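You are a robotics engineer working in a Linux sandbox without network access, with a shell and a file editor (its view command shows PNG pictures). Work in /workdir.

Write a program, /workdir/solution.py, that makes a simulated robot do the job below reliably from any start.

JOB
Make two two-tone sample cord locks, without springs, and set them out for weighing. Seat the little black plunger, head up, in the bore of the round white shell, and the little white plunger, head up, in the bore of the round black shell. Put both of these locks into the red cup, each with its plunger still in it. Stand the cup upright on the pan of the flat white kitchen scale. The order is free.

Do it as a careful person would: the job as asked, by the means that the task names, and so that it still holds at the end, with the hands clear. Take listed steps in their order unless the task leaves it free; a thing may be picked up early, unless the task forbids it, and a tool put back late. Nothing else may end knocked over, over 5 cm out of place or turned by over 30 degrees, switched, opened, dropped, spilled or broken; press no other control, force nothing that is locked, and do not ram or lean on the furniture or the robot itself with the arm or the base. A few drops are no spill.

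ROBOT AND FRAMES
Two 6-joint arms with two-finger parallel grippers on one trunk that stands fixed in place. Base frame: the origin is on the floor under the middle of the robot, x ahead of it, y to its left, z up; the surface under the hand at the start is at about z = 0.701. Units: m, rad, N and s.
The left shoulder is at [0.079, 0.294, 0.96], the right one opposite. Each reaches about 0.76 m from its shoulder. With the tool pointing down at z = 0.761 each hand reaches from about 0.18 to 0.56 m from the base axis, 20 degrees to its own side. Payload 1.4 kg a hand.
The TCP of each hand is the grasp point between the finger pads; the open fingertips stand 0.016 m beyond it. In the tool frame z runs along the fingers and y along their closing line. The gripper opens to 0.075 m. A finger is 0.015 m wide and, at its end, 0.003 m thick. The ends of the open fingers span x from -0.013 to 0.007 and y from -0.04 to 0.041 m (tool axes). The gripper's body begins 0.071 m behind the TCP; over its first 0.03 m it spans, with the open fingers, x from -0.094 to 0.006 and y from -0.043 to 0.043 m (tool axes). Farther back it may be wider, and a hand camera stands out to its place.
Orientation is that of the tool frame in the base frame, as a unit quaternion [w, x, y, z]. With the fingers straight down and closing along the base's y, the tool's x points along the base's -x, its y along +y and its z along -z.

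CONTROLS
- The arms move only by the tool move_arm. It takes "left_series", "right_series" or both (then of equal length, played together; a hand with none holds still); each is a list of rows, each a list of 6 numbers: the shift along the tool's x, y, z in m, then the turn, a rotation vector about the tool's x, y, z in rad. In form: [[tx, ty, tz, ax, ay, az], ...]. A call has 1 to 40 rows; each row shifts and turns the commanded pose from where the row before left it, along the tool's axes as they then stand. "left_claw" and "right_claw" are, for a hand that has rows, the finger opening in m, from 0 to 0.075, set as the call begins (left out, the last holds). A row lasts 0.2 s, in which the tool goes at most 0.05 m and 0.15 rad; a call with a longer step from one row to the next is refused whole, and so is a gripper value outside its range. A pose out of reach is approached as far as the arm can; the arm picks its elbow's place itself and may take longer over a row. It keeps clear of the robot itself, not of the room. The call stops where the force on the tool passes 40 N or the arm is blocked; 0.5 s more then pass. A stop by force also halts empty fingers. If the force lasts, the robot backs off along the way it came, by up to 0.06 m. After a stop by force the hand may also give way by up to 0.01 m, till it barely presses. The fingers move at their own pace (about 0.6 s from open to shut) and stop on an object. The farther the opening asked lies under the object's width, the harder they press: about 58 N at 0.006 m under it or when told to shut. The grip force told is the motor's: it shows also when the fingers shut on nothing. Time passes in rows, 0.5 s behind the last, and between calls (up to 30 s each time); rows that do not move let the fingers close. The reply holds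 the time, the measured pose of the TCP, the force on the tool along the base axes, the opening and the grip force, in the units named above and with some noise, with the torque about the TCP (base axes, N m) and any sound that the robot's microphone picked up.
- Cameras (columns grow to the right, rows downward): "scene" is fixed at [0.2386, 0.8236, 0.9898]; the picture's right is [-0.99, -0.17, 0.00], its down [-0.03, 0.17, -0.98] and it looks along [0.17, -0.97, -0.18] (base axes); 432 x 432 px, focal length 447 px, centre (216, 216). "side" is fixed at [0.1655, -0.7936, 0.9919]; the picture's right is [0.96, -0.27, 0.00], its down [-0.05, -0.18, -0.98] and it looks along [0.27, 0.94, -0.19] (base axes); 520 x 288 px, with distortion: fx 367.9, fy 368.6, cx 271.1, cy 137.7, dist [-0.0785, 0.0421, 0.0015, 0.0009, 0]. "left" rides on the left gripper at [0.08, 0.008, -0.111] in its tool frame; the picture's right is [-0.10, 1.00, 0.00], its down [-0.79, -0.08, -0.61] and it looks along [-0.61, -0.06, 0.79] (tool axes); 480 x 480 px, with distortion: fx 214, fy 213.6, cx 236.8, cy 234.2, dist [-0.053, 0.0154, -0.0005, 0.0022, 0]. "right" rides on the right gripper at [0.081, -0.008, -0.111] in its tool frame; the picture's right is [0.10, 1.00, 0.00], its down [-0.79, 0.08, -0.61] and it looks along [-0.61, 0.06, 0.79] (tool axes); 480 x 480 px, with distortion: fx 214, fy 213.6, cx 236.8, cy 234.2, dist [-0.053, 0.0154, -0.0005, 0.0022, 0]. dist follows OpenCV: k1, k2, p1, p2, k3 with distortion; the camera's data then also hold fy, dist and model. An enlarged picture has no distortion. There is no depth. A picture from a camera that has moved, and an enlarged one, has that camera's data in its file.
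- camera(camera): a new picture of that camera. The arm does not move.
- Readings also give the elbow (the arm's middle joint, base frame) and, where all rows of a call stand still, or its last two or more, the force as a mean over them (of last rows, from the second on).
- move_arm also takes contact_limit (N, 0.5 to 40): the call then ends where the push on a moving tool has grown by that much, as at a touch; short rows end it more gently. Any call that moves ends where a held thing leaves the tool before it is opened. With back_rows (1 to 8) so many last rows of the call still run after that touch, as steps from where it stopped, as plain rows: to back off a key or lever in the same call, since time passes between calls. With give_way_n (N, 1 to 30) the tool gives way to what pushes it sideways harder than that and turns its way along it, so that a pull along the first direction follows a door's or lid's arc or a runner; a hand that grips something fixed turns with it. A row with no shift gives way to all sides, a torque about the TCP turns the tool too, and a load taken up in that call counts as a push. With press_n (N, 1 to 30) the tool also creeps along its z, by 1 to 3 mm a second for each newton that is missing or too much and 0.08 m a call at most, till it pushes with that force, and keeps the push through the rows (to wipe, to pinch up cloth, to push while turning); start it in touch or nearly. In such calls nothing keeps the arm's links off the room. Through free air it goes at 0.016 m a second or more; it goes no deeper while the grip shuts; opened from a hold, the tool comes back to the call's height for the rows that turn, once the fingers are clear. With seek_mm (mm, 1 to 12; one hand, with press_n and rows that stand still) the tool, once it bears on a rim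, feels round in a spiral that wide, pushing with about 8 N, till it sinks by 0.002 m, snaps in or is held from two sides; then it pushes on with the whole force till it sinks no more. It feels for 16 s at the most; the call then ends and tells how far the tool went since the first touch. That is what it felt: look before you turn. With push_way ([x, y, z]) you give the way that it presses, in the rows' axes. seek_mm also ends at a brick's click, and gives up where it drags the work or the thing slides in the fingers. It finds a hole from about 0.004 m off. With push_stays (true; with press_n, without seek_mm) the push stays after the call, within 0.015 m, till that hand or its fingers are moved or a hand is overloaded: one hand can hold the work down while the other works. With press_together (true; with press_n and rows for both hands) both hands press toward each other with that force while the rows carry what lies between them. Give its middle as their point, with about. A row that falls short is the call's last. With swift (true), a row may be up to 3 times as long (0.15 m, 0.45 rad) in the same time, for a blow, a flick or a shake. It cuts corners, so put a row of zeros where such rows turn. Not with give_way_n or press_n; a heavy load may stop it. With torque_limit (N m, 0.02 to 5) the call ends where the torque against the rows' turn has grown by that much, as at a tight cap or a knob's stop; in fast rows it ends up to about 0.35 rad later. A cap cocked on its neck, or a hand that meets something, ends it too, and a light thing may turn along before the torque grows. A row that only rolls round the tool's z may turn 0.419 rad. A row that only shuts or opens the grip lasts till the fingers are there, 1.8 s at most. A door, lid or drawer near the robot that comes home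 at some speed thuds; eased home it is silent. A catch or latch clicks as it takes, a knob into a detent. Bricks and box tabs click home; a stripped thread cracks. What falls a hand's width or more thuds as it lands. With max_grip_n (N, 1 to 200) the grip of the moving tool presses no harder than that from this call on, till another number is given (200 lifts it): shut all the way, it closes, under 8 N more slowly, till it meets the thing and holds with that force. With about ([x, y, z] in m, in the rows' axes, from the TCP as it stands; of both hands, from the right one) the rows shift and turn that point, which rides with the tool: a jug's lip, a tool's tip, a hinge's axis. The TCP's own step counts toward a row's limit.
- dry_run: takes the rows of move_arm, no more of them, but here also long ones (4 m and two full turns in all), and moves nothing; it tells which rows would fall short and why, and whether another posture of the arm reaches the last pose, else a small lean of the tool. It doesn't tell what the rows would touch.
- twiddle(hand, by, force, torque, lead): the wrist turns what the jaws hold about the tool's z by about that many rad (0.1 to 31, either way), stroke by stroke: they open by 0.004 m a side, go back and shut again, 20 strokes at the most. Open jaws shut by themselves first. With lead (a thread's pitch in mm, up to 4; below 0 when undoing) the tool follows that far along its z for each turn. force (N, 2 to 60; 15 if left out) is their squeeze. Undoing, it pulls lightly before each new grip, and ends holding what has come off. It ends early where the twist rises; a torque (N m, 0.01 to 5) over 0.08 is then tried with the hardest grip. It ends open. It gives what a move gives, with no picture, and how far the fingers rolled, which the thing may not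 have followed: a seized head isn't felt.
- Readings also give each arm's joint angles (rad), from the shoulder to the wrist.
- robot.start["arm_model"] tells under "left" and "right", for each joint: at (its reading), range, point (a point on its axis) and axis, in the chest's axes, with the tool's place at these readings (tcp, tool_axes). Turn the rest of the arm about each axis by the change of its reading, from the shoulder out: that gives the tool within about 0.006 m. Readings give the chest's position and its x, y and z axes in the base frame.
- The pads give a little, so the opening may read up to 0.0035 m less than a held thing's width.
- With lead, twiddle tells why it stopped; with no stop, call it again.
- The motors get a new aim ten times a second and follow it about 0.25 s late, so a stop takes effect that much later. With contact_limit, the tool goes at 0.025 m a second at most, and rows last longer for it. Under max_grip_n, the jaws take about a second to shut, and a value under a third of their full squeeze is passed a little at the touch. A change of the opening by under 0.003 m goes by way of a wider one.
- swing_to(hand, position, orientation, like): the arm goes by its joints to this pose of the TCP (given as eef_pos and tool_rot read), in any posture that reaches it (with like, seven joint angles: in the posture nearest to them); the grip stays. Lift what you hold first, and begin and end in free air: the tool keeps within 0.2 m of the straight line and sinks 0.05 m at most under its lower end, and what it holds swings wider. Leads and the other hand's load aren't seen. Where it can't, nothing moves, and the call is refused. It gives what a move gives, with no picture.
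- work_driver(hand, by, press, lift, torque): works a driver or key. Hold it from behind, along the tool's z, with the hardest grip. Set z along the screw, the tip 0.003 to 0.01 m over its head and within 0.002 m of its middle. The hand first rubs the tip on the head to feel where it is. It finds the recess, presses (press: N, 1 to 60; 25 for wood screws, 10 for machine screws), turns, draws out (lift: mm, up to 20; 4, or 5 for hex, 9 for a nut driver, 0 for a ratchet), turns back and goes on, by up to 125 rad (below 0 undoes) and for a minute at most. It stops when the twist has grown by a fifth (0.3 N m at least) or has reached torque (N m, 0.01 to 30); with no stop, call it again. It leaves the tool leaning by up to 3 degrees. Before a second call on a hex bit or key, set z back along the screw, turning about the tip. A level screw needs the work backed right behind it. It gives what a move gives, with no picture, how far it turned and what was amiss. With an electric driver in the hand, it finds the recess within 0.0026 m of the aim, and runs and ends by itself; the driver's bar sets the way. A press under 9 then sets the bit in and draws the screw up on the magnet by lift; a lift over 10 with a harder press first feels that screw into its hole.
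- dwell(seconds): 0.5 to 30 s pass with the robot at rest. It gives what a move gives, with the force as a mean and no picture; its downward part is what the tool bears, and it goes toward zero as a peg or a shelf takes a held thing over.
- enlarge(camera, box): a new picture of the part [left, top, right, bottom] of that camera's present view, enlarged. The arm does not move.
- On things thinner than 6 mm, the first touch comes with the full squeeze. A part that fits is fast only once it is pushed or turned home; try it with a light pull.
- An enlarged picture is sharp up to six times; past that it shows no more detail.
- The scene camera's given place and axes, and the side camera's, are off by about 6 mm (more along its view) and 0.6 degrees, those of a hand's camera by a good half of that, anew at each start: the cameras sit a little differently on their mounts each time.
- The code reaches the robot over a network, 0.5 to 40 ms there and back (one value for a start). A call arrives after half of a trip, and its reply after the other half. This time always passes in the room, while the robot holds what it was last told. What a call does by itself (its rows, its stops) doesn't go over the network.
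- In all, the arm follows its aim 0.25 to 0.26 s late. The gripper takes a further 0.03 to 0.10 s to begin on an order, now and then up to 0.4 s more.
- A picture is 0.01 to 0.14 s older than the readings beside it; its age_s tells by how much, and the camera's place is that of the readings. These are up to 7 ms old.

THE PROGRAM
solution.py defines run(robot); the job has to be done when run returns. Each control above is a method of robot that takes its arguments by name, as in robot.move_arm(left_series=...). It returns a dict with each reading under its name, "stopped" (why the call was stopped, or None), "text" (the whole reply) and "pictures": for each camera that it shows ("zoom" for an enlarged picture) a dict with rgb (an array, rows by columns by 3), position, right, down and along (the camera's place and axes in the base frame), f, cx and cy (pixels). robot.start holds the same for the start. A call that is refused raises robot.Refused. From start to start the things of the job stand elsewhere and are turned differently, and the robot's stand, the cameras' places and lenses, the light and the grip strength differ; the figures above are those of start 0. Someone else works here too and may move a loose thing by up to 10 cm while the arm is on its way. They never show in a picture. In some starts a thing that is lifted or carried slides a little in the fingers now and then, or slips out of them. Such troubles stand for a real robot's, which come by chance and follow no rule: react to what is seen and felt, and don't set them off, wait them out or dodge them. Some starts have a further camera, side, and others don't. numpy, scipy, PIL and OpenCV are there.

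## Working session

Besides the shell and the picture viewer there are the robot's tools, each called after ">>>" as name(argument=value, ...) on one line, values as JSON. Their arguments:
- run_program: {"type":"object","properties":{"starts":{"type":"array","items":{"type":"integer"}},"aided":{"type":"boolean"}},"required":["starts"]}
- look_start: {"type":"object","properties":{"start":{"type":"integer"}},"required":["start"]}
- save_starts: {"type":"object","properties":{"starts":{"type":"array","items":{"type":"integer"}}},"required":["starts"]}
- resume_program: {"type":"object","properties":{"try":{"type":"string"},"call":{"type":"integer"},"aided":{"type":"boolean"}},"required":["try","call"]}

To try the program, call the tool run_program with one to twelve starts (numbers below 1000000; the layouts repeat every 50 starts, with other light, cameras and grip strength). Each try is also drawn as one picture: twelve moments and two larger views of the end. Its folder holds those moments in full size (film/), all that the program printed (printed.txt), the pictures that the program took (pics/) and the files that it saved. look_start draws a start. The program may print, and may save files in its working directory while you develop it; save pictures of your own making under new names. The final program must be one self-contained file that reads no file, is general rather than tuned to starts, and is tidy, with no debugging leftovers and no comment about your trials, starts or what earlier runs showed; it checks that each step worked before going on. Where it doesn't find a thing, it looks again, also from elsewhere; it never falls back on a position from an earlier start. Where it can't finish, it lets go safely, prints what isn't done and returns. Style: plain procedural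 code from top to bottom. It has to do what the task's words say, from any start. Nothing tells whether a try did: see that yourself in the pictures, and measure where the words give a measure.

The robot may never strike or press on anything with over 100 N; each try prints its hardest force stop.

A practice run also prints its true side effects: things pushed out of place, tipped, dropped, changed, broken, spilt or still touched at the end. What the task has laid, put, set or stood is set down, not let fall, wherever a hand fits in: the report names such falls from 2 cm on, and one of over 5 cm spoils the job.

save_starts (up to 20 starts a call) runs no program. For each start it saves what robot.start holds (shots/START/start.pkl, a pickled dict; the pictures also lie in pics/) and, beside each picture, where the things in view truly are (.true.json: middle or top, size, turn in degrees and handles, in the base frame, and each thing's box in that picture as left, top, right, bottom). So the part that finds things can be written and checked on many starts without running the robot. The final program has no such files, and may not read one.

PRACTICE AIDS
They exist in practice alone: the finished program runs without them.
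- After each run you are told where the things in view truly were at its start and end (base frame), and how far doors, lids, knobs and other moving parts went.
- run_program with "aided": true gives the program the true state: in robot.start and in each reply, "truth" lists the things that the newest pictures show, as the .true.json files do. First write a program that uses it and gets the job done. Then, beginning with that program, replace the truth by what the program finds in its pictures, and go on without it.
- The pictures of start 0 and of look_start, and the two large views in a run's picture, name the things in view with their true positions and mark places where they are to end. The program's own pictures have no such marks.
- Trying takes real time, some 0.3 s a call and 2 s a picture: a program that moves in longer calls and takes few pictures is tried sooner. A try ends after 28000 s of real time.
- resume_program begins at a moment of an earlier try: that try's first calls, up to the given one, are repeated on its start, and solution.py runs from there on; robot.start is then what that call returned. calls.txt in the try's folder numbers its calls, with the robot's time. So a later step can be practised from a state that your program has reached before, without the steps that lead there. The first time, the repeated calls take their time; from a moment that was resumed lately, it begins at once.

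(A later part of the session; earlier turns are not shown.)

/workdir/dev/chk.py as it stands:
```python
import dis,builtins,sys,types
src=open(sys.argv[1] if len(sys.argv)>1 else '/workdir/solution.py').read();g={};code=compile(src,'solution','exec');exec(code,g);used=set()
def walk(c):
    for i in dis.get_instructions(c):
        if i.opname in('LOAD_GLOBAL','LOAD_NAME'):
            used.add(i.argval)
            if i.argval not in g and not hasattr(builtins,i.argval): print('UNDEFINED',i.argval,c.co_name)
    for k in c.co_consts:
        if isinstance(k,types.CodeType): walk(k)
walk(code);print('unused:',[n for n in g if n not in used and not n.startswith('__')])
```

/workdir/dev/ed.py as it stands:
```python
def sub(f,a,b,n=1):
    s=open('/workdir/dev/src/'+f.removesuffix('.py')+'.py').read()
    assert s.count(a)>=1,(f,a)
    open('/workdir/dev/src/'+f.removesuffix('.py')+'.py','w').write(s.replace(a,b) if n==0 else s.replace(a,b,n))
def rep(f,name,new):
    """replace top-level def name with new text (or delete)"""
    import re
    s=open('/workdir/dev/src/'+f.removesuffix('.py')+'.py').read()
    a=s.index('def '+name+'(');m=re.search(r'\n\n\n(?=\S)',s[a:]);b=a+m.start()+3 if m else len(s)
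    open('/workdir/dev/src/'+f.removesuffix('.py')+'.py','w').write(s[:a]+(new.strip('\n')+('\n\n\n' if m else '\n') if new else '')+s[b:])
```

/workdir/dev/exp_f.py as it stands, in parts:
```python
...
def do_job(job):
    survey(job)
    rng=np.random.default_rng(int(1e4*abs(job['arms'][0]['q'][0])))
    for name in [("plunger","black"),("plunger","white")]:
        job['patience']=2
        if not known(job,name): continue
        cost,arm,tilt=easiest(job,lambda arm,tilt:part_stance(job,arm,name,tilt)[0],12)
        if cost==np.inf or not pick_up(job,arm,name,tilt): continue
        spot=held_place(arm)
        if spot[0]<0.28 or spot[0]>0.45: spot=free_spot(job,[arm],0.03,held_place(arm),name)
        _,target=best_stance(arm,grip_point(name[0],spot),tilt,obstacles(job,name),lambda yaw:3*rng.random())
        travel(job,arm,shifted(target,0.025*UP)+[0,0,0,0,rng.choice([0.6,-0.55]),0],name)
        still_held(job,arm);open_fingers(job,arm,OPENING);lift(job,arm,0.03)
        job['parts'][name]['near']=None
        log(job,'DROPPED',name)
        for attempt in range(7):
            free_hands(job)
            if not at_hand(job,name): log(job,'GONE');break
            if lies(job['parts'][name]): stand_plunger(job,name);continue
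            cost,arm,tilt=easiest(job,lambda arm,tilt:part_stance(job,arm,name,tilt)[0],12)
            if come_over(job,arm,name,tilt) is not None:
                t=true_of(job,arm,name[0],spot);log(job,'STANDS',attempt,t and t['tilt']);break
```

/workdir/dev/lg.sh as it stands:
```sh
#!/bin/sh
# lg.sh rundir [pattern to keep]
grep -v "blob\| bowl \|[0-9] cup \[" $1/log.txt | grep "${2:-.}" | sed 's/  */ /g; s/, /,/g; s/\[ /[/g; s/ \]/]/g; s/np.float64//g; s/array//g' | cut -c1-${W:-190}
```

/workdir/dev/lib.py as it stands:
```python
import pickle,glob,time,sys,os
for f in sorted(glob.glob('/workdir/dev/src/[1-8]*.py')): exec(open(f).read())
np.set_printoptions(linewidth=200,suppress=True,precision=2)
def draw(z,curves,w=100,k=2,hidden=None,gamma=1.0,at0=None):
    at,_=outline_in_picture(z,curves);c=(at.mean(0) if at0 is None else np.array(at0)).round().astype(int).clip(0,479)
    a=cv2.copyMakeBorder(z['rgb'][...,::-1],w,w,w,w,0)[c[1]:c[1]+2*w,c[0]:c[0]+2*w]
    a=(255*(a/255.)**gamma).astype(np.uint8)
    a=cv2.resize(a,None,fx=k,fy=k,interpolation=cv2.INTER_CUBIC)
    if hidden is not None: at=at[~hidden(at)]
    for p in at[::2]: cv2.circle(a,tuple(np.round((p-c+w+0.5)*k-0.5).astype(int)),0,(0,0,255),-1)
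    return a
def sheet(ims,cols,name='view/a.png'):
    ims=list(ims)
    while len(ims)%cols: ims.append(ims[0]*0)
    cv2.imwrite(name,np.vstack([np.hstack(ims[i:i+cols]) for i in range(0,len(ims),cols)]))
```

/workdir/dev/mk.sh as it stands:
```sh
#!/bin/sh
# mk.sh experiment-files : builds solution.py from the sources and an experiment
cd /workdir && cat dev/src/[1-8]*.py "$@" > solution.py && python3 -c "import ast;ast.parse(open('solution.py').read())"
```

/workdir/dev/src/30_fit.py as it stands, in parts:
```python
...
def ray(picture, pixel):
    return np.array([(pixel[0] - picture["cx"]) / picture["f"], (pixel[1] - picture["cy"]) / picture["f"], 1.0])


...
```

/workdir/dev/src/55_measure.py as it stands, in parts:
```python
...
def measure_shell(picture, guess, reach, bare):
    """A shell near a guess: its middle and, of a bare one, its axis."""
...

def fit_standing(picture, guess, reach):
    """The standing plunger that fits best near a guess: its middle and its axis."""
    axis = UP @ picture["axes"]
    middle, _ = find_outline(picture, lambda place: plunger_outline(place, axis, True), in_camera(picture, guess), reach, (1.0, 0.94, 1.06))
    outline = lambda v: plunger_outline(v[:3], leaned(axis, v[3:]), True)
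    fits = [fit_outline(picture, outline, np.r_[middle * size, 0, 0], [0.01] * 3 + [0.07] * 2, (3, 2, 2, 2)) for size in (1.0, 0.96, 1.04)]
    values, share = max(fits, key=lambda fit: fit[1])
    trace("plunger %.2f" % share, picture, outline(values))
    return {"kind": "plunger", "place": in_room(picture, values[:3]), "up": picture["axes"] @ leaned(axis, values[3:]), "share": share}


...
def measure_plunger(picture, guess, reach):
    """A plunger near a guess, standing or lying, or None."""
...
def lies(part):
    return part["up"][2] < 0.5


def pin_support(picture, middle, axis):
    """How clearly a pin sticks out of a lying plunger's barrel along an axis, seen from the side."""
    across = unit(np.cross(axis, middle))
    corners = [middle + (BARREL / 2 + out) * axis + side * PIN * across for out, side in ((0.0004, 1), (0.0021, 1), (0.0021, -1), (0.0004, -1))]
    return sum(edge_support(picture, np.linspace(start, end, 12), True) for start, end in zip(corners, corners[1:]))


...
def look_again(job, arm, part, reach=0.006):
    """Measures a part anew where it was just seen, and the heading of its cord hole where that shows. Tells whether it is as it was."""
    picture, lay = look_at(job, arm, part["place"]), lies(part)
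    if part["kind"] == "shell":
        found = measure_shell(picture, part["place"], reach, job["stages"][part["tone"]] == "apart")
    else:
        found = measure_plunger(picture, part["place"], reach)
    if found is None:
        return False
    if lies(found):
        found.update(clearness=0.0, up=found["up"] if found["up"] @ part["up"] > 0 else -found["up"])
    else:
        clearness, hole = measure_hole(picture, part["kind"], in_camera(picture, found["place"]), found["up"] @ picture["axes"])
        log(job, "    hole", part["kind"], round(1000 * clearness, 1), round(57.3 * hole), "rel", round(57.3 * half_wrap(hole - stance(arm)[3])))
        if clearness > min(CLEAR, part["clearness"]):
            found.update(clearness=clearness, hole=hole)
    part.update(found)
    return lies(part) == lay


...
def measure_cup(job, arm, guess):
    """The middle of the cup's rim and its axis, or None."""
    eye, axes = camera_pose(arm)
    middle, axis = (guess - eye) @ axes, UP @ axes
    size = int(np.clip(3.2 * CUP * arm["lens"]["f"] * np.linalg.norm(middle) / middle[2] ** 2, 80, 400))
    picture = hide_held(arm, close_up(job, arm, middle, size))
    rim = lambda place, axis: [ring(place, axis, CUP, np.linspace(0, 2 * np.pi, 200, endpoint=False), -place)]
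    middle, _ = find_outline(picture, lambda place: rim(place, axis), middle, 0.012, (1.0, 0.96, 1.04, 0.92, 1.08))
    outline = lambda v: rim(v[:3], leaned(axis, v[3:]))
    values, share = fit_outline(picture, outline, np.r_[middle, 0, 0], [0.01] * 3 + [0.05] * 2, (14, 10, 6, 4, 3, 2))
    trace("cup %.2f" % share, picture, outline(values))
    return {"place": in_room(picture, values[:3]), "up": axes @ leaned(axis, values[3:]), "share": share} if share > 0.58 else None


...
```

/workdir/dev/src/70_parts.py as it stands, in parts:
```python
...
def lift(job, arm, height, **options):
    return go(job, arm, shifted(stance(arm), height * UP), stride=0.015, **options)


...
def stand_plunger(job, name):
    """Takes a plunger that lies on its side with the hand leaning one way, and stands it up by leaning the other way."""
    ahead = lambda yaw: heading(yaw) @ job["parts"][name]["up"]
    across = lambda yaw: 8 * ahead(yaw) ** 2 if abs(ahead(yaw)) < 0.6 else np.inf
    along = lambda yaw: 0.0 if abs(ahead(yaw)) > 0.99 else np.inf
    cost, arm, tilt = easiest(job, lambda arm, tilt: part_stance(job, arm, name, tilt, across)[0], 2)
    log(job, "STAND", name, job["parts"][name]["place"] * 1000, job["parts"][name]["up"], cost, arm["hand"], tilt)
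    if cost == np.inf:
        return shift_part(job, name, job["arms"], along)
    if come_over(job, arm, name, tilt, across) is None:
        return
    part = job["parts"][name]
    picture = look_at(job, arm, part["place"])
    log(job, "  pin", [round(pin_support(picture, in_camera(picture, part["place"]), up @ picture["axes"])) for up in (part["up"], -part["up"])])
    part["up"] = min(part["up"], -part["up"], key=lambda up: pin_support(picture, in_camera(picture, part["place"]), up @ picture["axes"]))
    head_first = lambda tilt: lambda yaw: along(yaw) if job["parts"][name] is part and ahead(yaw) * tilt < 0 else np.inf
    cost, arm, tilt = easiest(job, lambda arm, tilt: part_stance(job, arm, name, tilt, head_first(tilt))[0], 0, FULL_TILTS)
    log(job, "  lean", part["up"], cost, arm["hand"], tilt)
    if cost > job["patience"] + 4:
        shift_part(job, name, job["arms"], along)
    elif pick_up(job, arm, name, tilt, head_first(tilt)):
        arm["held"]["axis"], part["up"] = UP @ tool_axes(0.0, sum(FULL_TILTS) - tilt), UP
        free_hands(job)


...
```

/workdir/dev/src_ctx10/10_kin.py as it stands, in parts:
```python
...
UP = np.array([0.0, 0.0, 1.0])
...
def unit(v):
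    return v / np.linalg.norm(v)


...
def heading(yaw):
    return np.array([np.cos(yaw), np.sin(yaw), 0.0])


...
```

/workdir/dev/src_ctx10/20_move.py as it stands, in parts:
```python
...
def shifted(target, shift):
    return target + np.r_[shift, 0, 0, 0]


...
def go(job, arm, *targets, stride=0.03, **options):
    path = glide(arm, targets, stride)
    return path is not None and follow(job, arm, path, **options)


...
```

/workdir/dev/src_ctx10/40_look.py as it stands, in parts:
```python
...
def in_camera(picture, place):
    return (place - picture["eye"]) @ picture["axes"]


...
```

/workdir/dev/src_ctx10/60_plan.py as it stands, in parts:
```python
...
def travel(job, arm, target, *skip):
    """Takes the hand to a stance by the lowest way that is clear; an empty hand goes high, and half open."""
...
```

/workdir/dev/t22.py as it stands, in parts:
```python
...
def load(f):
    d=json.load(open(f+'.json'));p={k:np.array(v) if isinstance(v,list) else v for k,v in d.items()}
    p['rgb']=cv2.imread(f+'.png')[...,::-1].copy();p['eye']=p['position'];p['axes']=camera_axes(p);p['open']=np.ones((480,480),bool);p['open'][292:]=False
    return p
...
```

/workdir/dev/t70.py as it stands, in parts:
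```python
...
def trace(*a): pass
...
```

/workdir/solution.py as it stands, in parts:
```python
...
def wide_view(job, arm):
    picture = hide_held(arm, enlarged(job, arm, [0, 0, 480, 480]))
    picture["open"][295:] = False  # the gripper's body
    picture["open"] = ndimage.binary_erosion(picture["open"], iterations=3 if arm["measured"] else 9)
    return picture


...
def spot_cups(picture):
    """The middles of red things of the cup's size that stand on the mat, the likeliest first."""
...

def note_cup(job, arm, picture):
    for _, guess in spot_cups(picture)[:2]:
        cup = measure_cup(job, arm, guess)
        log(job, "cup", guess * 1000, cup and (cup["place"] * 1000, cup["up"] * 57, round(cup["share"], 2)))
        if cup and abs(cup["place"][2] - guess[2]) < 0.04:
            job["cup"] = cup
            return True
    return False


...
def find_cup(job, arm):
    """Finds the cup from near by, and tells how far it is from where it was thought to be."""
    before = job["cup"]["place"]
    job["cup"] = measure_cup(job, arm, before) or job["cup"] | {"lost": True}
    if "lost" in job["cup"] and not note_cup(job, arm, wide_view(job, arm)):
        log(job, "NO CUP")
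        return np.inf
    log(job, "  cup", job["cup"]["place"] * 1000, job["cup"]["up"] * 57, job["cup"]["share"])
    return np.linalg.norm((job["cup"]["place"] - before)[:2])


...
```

View /workdir/view/a.png

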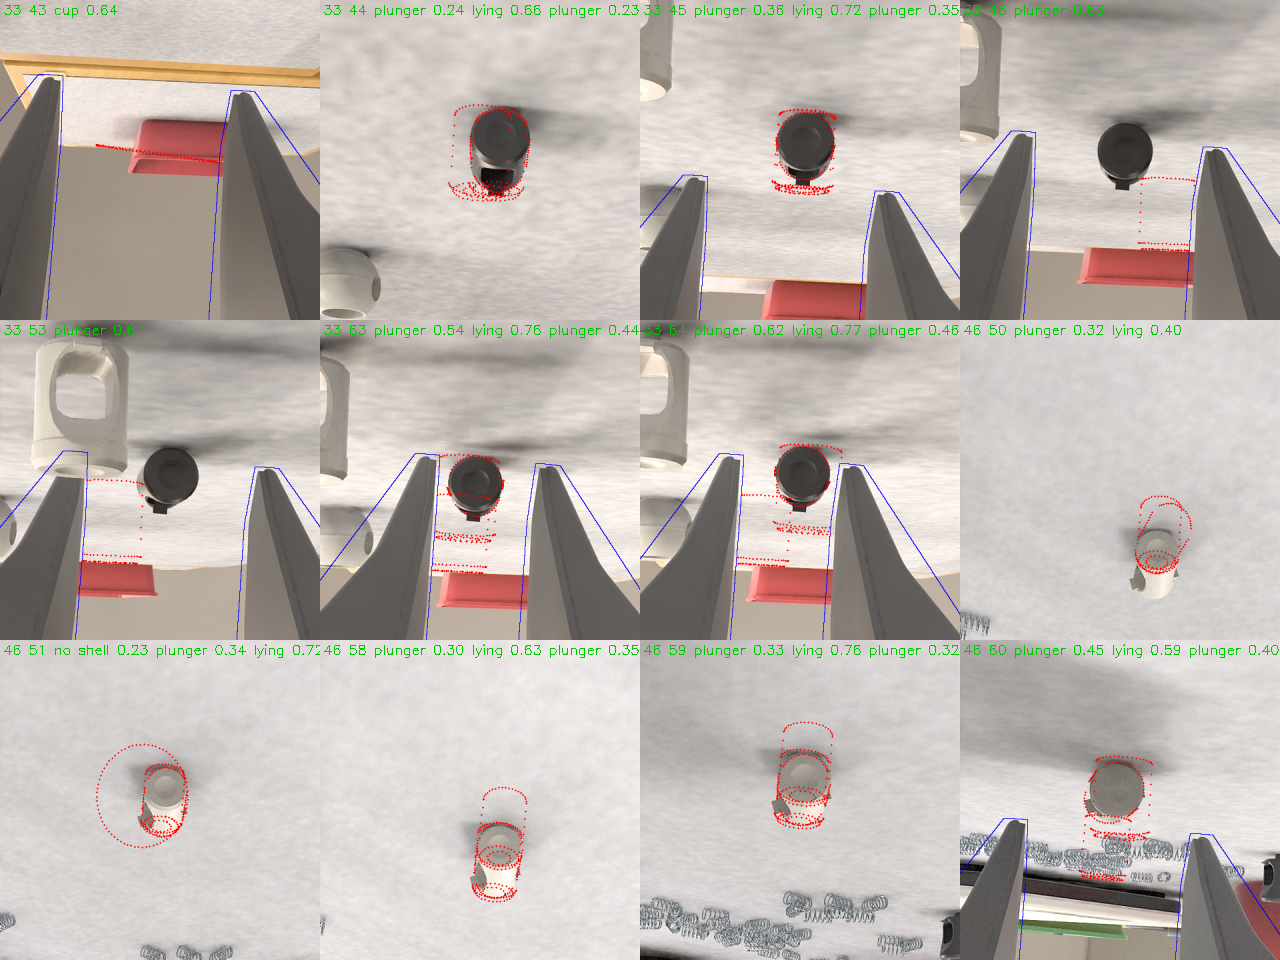

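```bash
cd /workdir; cat > /tmp/e8.py <<'EOF'
exec(open('/workdir/dev/ed.py').read())
sub('55_measure','''def fit_standing(picture, guess, reach):
    """The standing plunger that fits best near a guess: its middle and its axis."""
    axis = UP @ picture["axes"]
''','''def fit_plunger(picture, guess, reach, up=UP):
    """The plunger that fits best near a guess, standing or with its head another known way: its middle and its axis."""
    axis = up @ picture["axes"]
''')
sub('55_measure','fit_standing(','fit_plunger(',0)
sub('55_measure','''    if part["kind"] == "shell":
        found = measure_shell(picture, part["place"], reach, job["stages"][part["tone"]] == "apart")
    else:
        found = measure_plunger(picture, part["place"], reach)
    if found is None:
        return False
    if lies(found):
        found.update(clearness=0.0, up=found["up"] if found["up"] @ part["up"] > 0 else -found["up"])
''','''    facing = unit(picture["eye"] - part["place"]) @ part["up"]
    if part["kind"] == "shell":
        found = measure_shell(picture, part["place"], reach, job["stages"][part["tone"]] == "apart")
    elif lay and abs(facing) > 0.75:
        found = fit_plunger(picture, part["place"], reach, np.sign(facing) * part["up"]) | {"up": part["up"]}
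    else:
        found = measure_plunger(picture, part["place"], reach)
    if found is None or found["share"] < 0.42:
        return False
    if lies(found):
        found["clearness"] = 0.0
''')
sub('55_measure','''    middle, axis = (guess - eye) @ axes, UP @ axes
    size =''','''    middle, axis = (guess - eye) @ axes, UP @ axes
    if unit(middle) @ axis > -0.15:  # seen edge-on, any straight edge would pass for the rim
        return None
    size =''')
sub('70_parts','''    part["up"] = min(part["up"], -part["up"], key=lambda up: pin_support(picture, in_camera(picture, part["place"]), up @ picture["axes"]))
    head_first = lambda tilt: lambda yaw: along(yaw) if job["parts"][name] is part and ahead(yaw) * tilt < 0 else np.inf
''','''    head = min(part["up"], -part["up"], key=lambda up: pin_support(picture, in_camera(picture, part["place"]), up @ picture["axes"]))
    head_first = lambda tilt: lambda yaw: along(yaw) if heading(yaw) @ head * np.sign(tilt) < -0.9 else np.inf
''')
sub('70_parts','"  lean", part["up"]','"  lean", head')
sub('70_parts','''arm["held"]["axis"], part["up"] = UP @''','''arm["held"]["axis"], job["parts"][name]["up"] = UP @''')
s=open('/workdir/dev/exp_f.py').read()
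s=s.replace("        travel(job,arm,shifted(target,0.025*UP)+[0,0,0,0,rng.choice([0.6,-0.55]),0],name)","        lift(job,arm,0.015);go(job,arm,shifted(target,0.035*UP));go(job,arm,np.r_[shifted(target,0.03*UP)[:4],tilt+rng.choice([0.6,-0.6]),0])")
open('/workdir/dev/exp_f.py','w').write(s)
EOF
python3 /tmp/e8.py; python3 - <<'EOF'
exec(open('/workdir/dev/lib.py').read())
import re
# elevation of accepted cup views in earlier runs
E=[]
for r in sorted(glob.glob('/workdir/runs/052*')):
    for t in pickle.load(open(r+'/trace.pkl','rb')):
        if t['kind'].startswith('cup') and float(t['kind'].split()[1])>0.58 and len(t['at'])>20:
            p=t['picture'];d=p['axes']@unit(ray(p,t['at'].mean(0)));E.append((round(-d[2],2),t['kind'],r[-3:]))
print(sorted(E)[:25])
EOF
dev/mk.sh dev/exp_f.py; python3 dev/chk.py
```

```text
[(np.float64(0.14), 'cup 0.89', 't42'), (np.float64(0.29), 'cup 0.92', '181'), (np.float64(0.34), 'cup 0.91', 't46'), (np.float64(0.4), 'cup 0.90', '128'), (np.float64(0.4), 'cup 0.92', 't49'), (np.float64(0.41), 'cup 0.79', 't45'), (np.float64(0.42), 'cup 0.80', 't46'), (np.float64(0.42), 'cup 0.89', '128'), (np.float64(0.43), 'cup 0.82', 't42'), (np.float64(0.44), 'cup 0.83', 't48'), (np.float64(0.44), 'cup 0.87', '177'), (np.float64(0.44), 'cup 0.89', '177'), (np.float64(0.44), 'cup 0.91', 't47'), (np.float64(0.45), 'cup 0.89', '122'), (np.float64(0.46), 'cup 0.75', 't49'), (np.float64(0.46), 'cup 0.82', 't45'), (np.float64(0.47), 'cup 0.87', 't46'), (np.float64(0.48), 'cup 0.85', 't49'), (np.float64(0.48), 'cup 0.86', 't47'), (np.float64(0.49), 'cup 0.82', 't45'), (np.float64(0.49), 'cup 0.90', 't47'), (np.float64(0.5), 'cup 0.86', '177'), (np.float64(0.5), 'cup 0.88', '181'), (np.float64(0.5), 'cup 0.90', 't47'), (np.float64(0.51), 'cup 0.88', '181')]
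unused: ['time', 'run']
```

```bash
cd /workdir; cat > /tmp/e9.py <<'EOF'
exec(open('/workdir/dev/ed.py').read())
sub('65_search','''def note_cup(job, arm, picture):
    for _, guess in spot_cups(picture)[:2]:
''','''def note_cup(job, arm, picture, near=None):
    """Notes the cup if it shows, anywhere or near a place."""
    for guess in [guess for _, guess in spot_cups(picture) if near is None or np.linalg.norm(guess - near) < 0.16][:2]:
''')
sub('70_parts','note_cup(job, arm, picture)','note_cup(job, arm, picture, job["cup"]["place"])')
sub('75_cup','not note_cup(job, arm, wide_view(job, arm))','not note_cup(job, arm, wide_view(job, arm), before)')
EOF
python3 /tmp/e9.py; dev/mk.sh dev/exp_f.py; python3 dev/chk.py; python3 - <<'EOF'
import re
s=open('/workdir/solution.py').read()
EOF
```

```text
unused: ['time', 'run']
```

>>> run_program(starts=[33,35,46], aided=true)

```text
start 33: the program ran to its end; ended at 234 s after 187 calls; force stops 0; side effects: none; picture: runs/054_start33/film.png
truly, at the start (base frame, m): cord lock plunger middle [0.279, -0.102, 0.709], turned -125.0 degrees; shell bore top [0.373, 0.105, 0.702], turned 20.0 degrees; cord lock plunger middle [0.373, -0.036, 0.709], turned 96.0 degrees; shell bore top [0.25, 0.025, 0.702], turned 92.0 degrees; cord lock shell middle [0.25, 0.025, 0.709], turned 92.0 degrees; red cup for rejects middle [0.46, 0.14, 0.734], turned -90.0 degrees; cord lock shell middle [0.373, 0.105, 0.709], turned 20.0 degrees; kitchen scale pan top [0.658, 0.11, 0.719], turned -90.0 degrees; captive push button middle [0.459, 0.301, 0.724], slid to -0.0 (shut 0.0, open 0.003); cord lock middle [0.458, 0.279, 0.718], turned 20.0 degrees; cord lock middle [0.473, 0.259, 0.718], turned -3.0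 degrees; cord lock middle [0.459, 0.301, 0.717], turned -157.0 degrees; cord lock middle [0.463, 0.326, 0.718], turned 151.0 degrees; cord lock middle [0.491, 0.259, 0.718], turned -14.0 degrees; cord lock middle [0.489, 0.298, 0.718], turned 122.0 degrees; cord lock middle [0.482, 0.324, 0.718], turned 180.0 degrees
truly, at the end (base frame, m): cord lock plunger middle [0.344, -0.089, 0.709], turned -89.0 degrees; shell bore top [0.373, 0.105, 0.702], turned 20.0 degrees; cord lock plunger middle [0.358, -0.002, 0.709], turned 172.0 degrees; shell bore top [0.25, 0.025, 0.702], turned 92.0 degrees; cord lock shell middle [0.25, 0.025, 0.709], turned 92.0 degrees; red cup for rejects middle [0.46, 0.14, 0.734], turned -90.0 degrees; cord lock shell middle [0.373, 0.105, 0.709], turned 20.0 degrees; kitchen scale pan top [0.658, 0.11, 0.719], turned -90.0 degrees; captive push button middle [0.459, 0.301, 0.724], slid to -0.0 (shut 0.0, open 0.003); cord lock middle [0.463, 0.326, 0.718], turned 151.0 degrees; cord lock middle [0.477, 0.348, 0.718], turned -66.0 degrees; cord lock middle [0.459, 0.301, 0.717], turned -157.0 degrees; cord lock middle [0.482, 0.324, 0.718], turned 180.0 degrees; cord lock middle [0.458, 0.279, 0.718], turned 20.0 degrees; cord lock middle [0.511, 0.356, 0.718], turned -26.0 degrees; cord lock middle [0.489, 0.298, 0.718], turned 122.0 degrees
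truly, parts that move: captive push button slides from 0 (shut) to 3 (open) mm: -0 at the start, -0 to -0 on the way, -0 at the end; kitchen scale tare button slides from 0 (shut) to 2 (open) mm: -0 at the start, -0 to -0 on the way, -0 at the end
Not done: the white plunger was not heard to latch in the black shell.
Not done: the lock with the black shell is not seen in the cup.
Not done: the black plunger was not heard to latch in the white shell.
Not done: the lock with the white shell is not seen in the cup.
Not done: the cup is not seen to stand on the scale's pan.

start 35: the program ran to its end; ended at 210 s after 166 calls; force stops 0; side effects: none; picture: runs/054_start35/film.png
truly, at the start (base frame, m): cord lock plunger middle [0.337, -0.123, 0.709], turned 119.0 degrees; shell bore top [0.388, 0.296, 0.702], turned 12.0 degrees; cord lock plunger middle [0.311, -0.082, 0.709], turned 119.0 degrees; shell bore top [0.352, 0.05, 0.702], turned -35.0 degrees; cord lock shell middle [0.352, 0.05, 0.709], turned -35.0 degrees; red cup for rejects middle [0.51, 0.14, 0.734], turned -90.0 degrees; cord lock shell middle [0.388, 0.296, 0.709], turned 12.0 degrees; kitchen scale pan top [0.708, 0.11, 0.719], turned -90.0 degrees; captive push button middle [0.509, 0.3, 0.724], slid to -0.0 (shut 0.0, open 0.003); cord lock middle [0.508, 0.279, 0.718], turned 20.0 degrees; cord lock middle [0.523, 0.259, 0.718], turned -3.0 degrees; cord lock middle [0.509, 0.3, 0.717], turned -157.0 degrees; cord lock middle [0.513, 0.326, 0.718], turned 151.0 degrees; cord lock middle [0.541, 0.259, 0.718], turned -14.0 degrees; cord lock middle [0.539, 0.298, 0.718], turned 122.0 degrees; cord lock middle [0.532, 0.324, 0.718], turned 180.0 degrees
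truly, at the end (base frame, m): cord lock plunger middle [0.393, -0.118, 0.709], turned -152.0 degrees; shell bore top [0.388, 0.296, 0.702], turned 12.0 degrees; cord lock plunger middle [0.334, -0.058, 0.709], turned -170.0 degrees; shell bore top [0.352, 0.05, 0.702], turned -35.0 degrees; cord lock shell middle [0.352, 0.05, 0.709], turned -35.0 degrees; red cup for rejects middle [0.51, 0.14, 0.734], turned -90.0 degrees; cord lock shell middle [0.388, 0.296, 0.709], turned 12.0 degrees; kitchen scale pan top [0.708, 0.11, 0.719], turned -90.0 degrees; captive push button middle [0.509, 0.3, 0.724], slid to -0.0 (shut 0.0, open 0.003); cord lock middle [0.513, 0.326, 0.718], turned 151.0 degrees; cord lock middle [0.527, 0.348, 0.718], turned -66.0 degrees; cord lock middle [0.509, 0.3, 0.717], turned -157.0 degrees; cord lock middle [0.508, 0.279, 0.718], turned 20.0 degrees; cord lock middle [0.532, 0.324, 0.718], turned 180.0 degrees; cord lock middle [0.539, 0.298, 0.718], turned 122.0 degrees; cord lock middle [0.55, 0.333, 0.717], turned 16.0 degrees
truly, parts that move: captive push button slides from 0 (shut) to 3 (open) mm: -0 at the start, -0 to -0 on the way, -0 at the end; kitchen scale tare button slides from 0 (shut) to 2 (open) mm: -0 at the start, -0 to -0 on the way, -0 at the end
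Not done: the white plunger was not heard to latch in the black shell.
Not done: the lock with the black shell is not seen in the cup.
Not done: the black plunger was not heard to latch in the white shell.
Not done: the lock with the white shell is not seen in the cup.
Not done: the cup is not seen to stand on the scale's pan.

start 46: the program ran to its end; ended at 245 s after 194 calls; force stops 0; side effects: none; picture: runs/054_start46/film.png
truly, at the start (base frame, m): cord lock plunger middle [0.43, 0.05, 0.709], turned -69.0 degrees; shell bore top [0.382, 0.129, 0.702], turned -176.0 degrees; cord lock plunger middle [0.388, -0.047, 0.709], turned 150.0 degrees; shell bore top [0.335, 0.088, 0.702], turned -70.0 degrees; cord lock shell middle [0.335, 0.088, 0.709], turned -70.0 degrees; red cup for rejects middle [0.489, 0.147, 0.734], turned 4.0 degrees; cord lock shell middle [0.382, 0.129, 0.709], turned -176.0 degrees; kitchen scale pan top [0.708, 0.11, 0.719], turned -90.0 degrees; cord lock middle [0.508, 0.279, 0.718], turned 20.0 degrees; captive push button middle [0.509, 0.3, 0.724], slid to -0.0 (shut 0.0, open 0.003); cord lock middle [0.523, 0.259, 0.718], turned -3.0 degrees; cord lock middle [0.509, 0.3, 0.717], turned -157.0 degrees; cord lock middle [0.541, 0.259, 0.718], turned -14.0 degrees; cord lock middle [0.513, 0.326, 0.718], turned 151.0 degrees; captive push button middle [0.543, 0.266, 0.716], slid to -0.0 (shut 0.0, open 0.003); cord lock middle [0.539, 0.298, 0.718], turned 122.0 degrees
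truly, at the end (base frame, m): cord lock plunger middle [0.418, 0.043, 0.706], turned -125.0 degrees; shell bore top [0.382, 0.129, 0.702], turned -176.0 degrees; cord lock plunger middle [0.39, -0.045, 0.709], turned 133.0 degrees; shell bore top [0.335, 0.088, 0.702], turned -70.0 degrees; cord lock shell middle [0.335, 0.088, 0.709], turned -70.0 degrees; red cup for rejects middle [0.489, 0.147, 0.734], turned 4.0 degrees; cord lock shell middle [0.382, 0.129, 0.709], turned -176.0 degrees; kitchen scale pan top [0.708, 0.11, 0.719], turned -90.0 degrees; captive push button middle [0.509, 0.3, 0.724], slid to -0.0 (shut 0.0, open 0.003); cord lock middle [0.513, 0.326, 0.718], turned 151.0 degrees; cord lock middle [0.527, 0.348, 0.718], turned -66.0 degrees; cord lock middle [0.509, 0.3, 0.717], turned -157.0 degrees; cord lock middle [0.508, 0.279, 0.718], turned 20.0 degrees; cord lock middle [0.532, 0.324, 0.718], turned 180.0 degrees; captive push button middle [0.55, 0.333, 0.724], slid to -0.0 (shut 0.0, open 0.003); captive push button middle [0.543, 0.303, 0.722], slid to -0.0 (shut 0.0, open 0.003)
truly, parts that move: captive push button slides from 0 (shut) to 3 (open) mm: -0 at the start, -0 to -0 on the way, -0 at the end; kitchen scale tare button slides from 0 (shut) to 2 (open) mm: -0 at the start, -0 to -0 on the way, -0 at the end
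Not done: the white plunger was not heard to latch in the black shell.
Not done: the lock with the black shell is not seen in the cup.
Not done: the black plunger was not heard to latch in the white shell.
Not done: the lock with the white shell is not seen in the cup.
Not done: the cup is not seen to stand on the scale's pan.
```

```bash
cd /workdir; W=130 dev/lg.sh runs/054_start46 | awk '/DROPPED/{f=1} f' | grep -v " hole \| cup \|scale" | head -150
```

```text
 76.1 #37 DROPPED ('plunger','black')
 76.1 #37 over left ('plunger','black') 0.090 0.087 [0.43 0.05 0.71 -0.45 0.2 0.]
 79.9 #43 STAND ('plunger','black') [426.03 49.45 702.91] [-0.95 0.32 0.] 0.809 right 0.500
 98.8 #43 HAND right [0.34 -0.11 0.7] [([-2.1,2.2,9.1]),([-2.2,2.1,9.3]),([-2.2,2.2,9.2])]
 98.8 #43 over right ('plunger','black') 0.090 0.109 [0.43 0.05 0.71 1.21 0.5 0.]
101.7 #44 over right ('plunger','black') 0.040 0.111 [0.43 0.05 0.71 1.21 0.5 0.]
105.0 #45 pin [-24,8]
105.0 #45 lean [-0.94 0.34 0.] inf left 0.000
105.0 #45 SHIFT ('plunger','black') [0.32 0.01 0.7] 0.462 left 0.200
114.7 #45 over left ('plunger','black') 0.090 0.182 [0.43 0.05 0.71 -0.44 0.2 0.]
118.6 #47 over left ('plunger','black') 0.040 0.056 [0.43 0.05 0.71 -0.45 0.2 0.]
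121.8 #48 miss [13.05 -1.13 51.4] [-53.83 18.74 0.] 0.897
123.8 #49 miss [3.16 0.87 10.18] [-54.08 18. 0.] 0.826
125.5 #50 miss [0.71 0.38 -0.34] [-53.98 18.31 0.] 0.769
128.2 #51 miss [-0.65 0.21 -2.97] [-53.76 18.94 0.] 0.742
129.6 #52 miss [-1.79 0.27 -3.09] [-53.83 18.75 0.] 0.723
131.1 #53 miss [-1.18 0.21 0.23] [-53.79 18.85 0.] 0.757
134.3 #53 grip 0.000
137.1 #53 STAND ('plunger','black') [421.6 49.1 700.21] [-0.94 0.33 0.] 0.792 right 0.500
142.0 #53 over right ('plunger','black') 0.090 0.092 [0.42 0.05 0.71 1.22 0.5 0.]
146.3 #54 over right ('plunger','black') 0.040 0.045 [0.42 0.05 0.71 1.07 0.5 0.]
149.3 #55 pin [-30,16]
149.3 #55 lean [-0.85 0.53 0.] 5.473 right -0.600
149.3 #55 over right ('plunger','black') 0.040 5.473 [0.42 0.05 0.71 2.57 -0.6 0.]
149.3 #55 NO WAY [0.43 0.06 0.75 1.07 0.5 -0.] [0.41 0.05 0.75 2.57 -0.6 0.]
149.3 #55 STAND ('plunger','black') [420.49 46.38 712.74] [-0.85 0.53 0.] 0.557 right 0.500
149.3 #55 over right ('plunger','black') 0.040 0.057 [0.42 0.05 0.71 1.07 0.5 0.]
152.9 #56 pin [-24,16]
152.9 #56 lean [-0.85 0.53 0.] 6.473 right -0.600
152.9 #56 over right ('plunger','black') 0.040 6.473 [0.42 0.04 0.71 2.56 -0.6 0.]
152.9 #56 NO WAY [0.43 0.06 0.75 1.07 0.5 0.] [0.41 0.05 0.75 2.56 -0.6 0.]
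152.9 #56 STAND ('plunger','black') [422.28 44.62 713.26] [-0.85 0.53 0.] 0.557 right 0.500
152.9 #56 over right ('plunger','black') 0.040 0.057 [0.42 0.04 0.71 1.06 0.5 0.]
156.3 #57 pin [-27,17]
156.3 #57 lean [-0.84 0.54 0.] 7.558 right -0.600
156.3 #57 over right ('plunger','black') 0.040 7.558 [0.42 0.05 0.71 2.56 -0.6 0.]
156.3 #57 NO WAY [0.43 0.05 0.75 1.06 0.5 -0.] [0.41 0.05 0.75 2.56 -0.6 0.]
156.3 #57 STAND ('plunger','black') [422.73 45.91 712.7] [-0.84 0.54 0.] 0.564 right 0.500
156.3 #57 over right ('plunger','black') 0.040 0.064 [0.42 0.05 0.71 1.06 0.5 0.]
159.9 #58 pin [-26,17]
159.9 #58 lean [-0.85 0.53 0.] 8.505 right -0.600
159.9 #58 SHIFT ('plunger','black') [0.32 0.01 0.7] 1.153 left 0.200
171.8 #58 over left ('plunger','black') 0.090 0.873 [0.42 0.05 0.71 -0.61 0.2 0.]
175.7 #60 over left ('plunger','black') 0.040 0.794 [0.42 0.04 0.71 -0.63 0.2 0.]
179.1 #61 miss [8.14 -2.15 50.87] [-48.92 29.25 0.] 0.939
181.2 #62 miss [4.37 -1.12 9.44] [-48.99 29.14 0.] 0.866
182.7 #63 miss [0.41 0.59 -0.66] [-48.88 29.31 0.] 0.809
185.6 #64 miss [-0.37 1.49 -2.74] [-49.08 28.99 0.] 0.811
187.1 #65 miss [-2.9 1.99 -2.72] [-49.09 28.97 0.] 0.803
188.7 #66 miss [0.65 1.29 0.43] [-49.1 28.95 0.] 0.807
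192.1 #66 grip 0.000
194.8 #66 STAND ('plunger','black') [416.01 42.12 700.38] [-0.86 0.51 0.] 0.743 right 0.500
199.9 #66 over right ('plunger','black') 0.090 0.043 [0.42 0.04 0.71 1.07 0.5 0.]
204.2 #71 over right ('plunger','black') 0.040 0.062 [0.42 0.05 0.71 0.92 0.5 0.]
208.8 #72 pin [-17,6]
208.8 #72 lean [-0.84 0.54 0.] 8.436 right -0.600
208.8 #72 over right ('plunger','black') 0.040 8.436 [0.42 0.05 0.71 2.56 -0.6 0.]
208.8 #72 NO WAY [0.43 0.06 0.75 0.92 0.51 0.01] [0.41 0.05 0.75 2.56 -0.6 0.]
208.8 #72 over right ('plunger','white') 0.090 0.091 [0.4 -0.05 0.71 0.64 0.1 0.]
213.8 #73 over right ('plunger','white') 0.040 0.061 [0.39 -0.05 0.71 0.65 0.1 0.]
217.0 #74 miss [7.82 1.33 34.87] [-1.07 -1.88 56.96] 0.765
218.3 #75 miss [0.8 -0.97 9.38] [-1.54 -1.97 56.95] 0.636
219.4 #76 miss [-2.67 -1.64 -2.83] [-1.93 -2.28 56.92] 0.675
220.7 #77 miss [-0.07 -0.01 -1.23] [-2.09 -2.34 56.91] 0.666
222.7 #78 miss [2.5 0.96 0.79] [-2.01 -2.4 56.91] 0.689
223.9 #79 miss [-0.25 0.17 0.15] [-2.02 -2.34 56.92] 0.676
226.6 #79 grip 8.500
229.3 #79 TRUTH lifted pl[418,43,706]/89 pl[389,-46,729]/1 sh[335,88,709]/0 re[489,147,734]/0 sh[382,129,709]/0
229.3 #80 held [-0.82 0. 15.77] [-0.84 0.13 15.86 -1.04] 0.913
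234.6 #80 DROPPED ('plunger','white')
234.6 #80 over right ('plunger','white') 0.090 0.089 [0.4 -0.04 0.71 0.65 0.1 0.]
237.2 #81 over right ('plunger','white') 0.040 0.089 [0.4 -0.04 0.71 0.66 0.1 0.]
240.0 #82 STANDS 0 0
```

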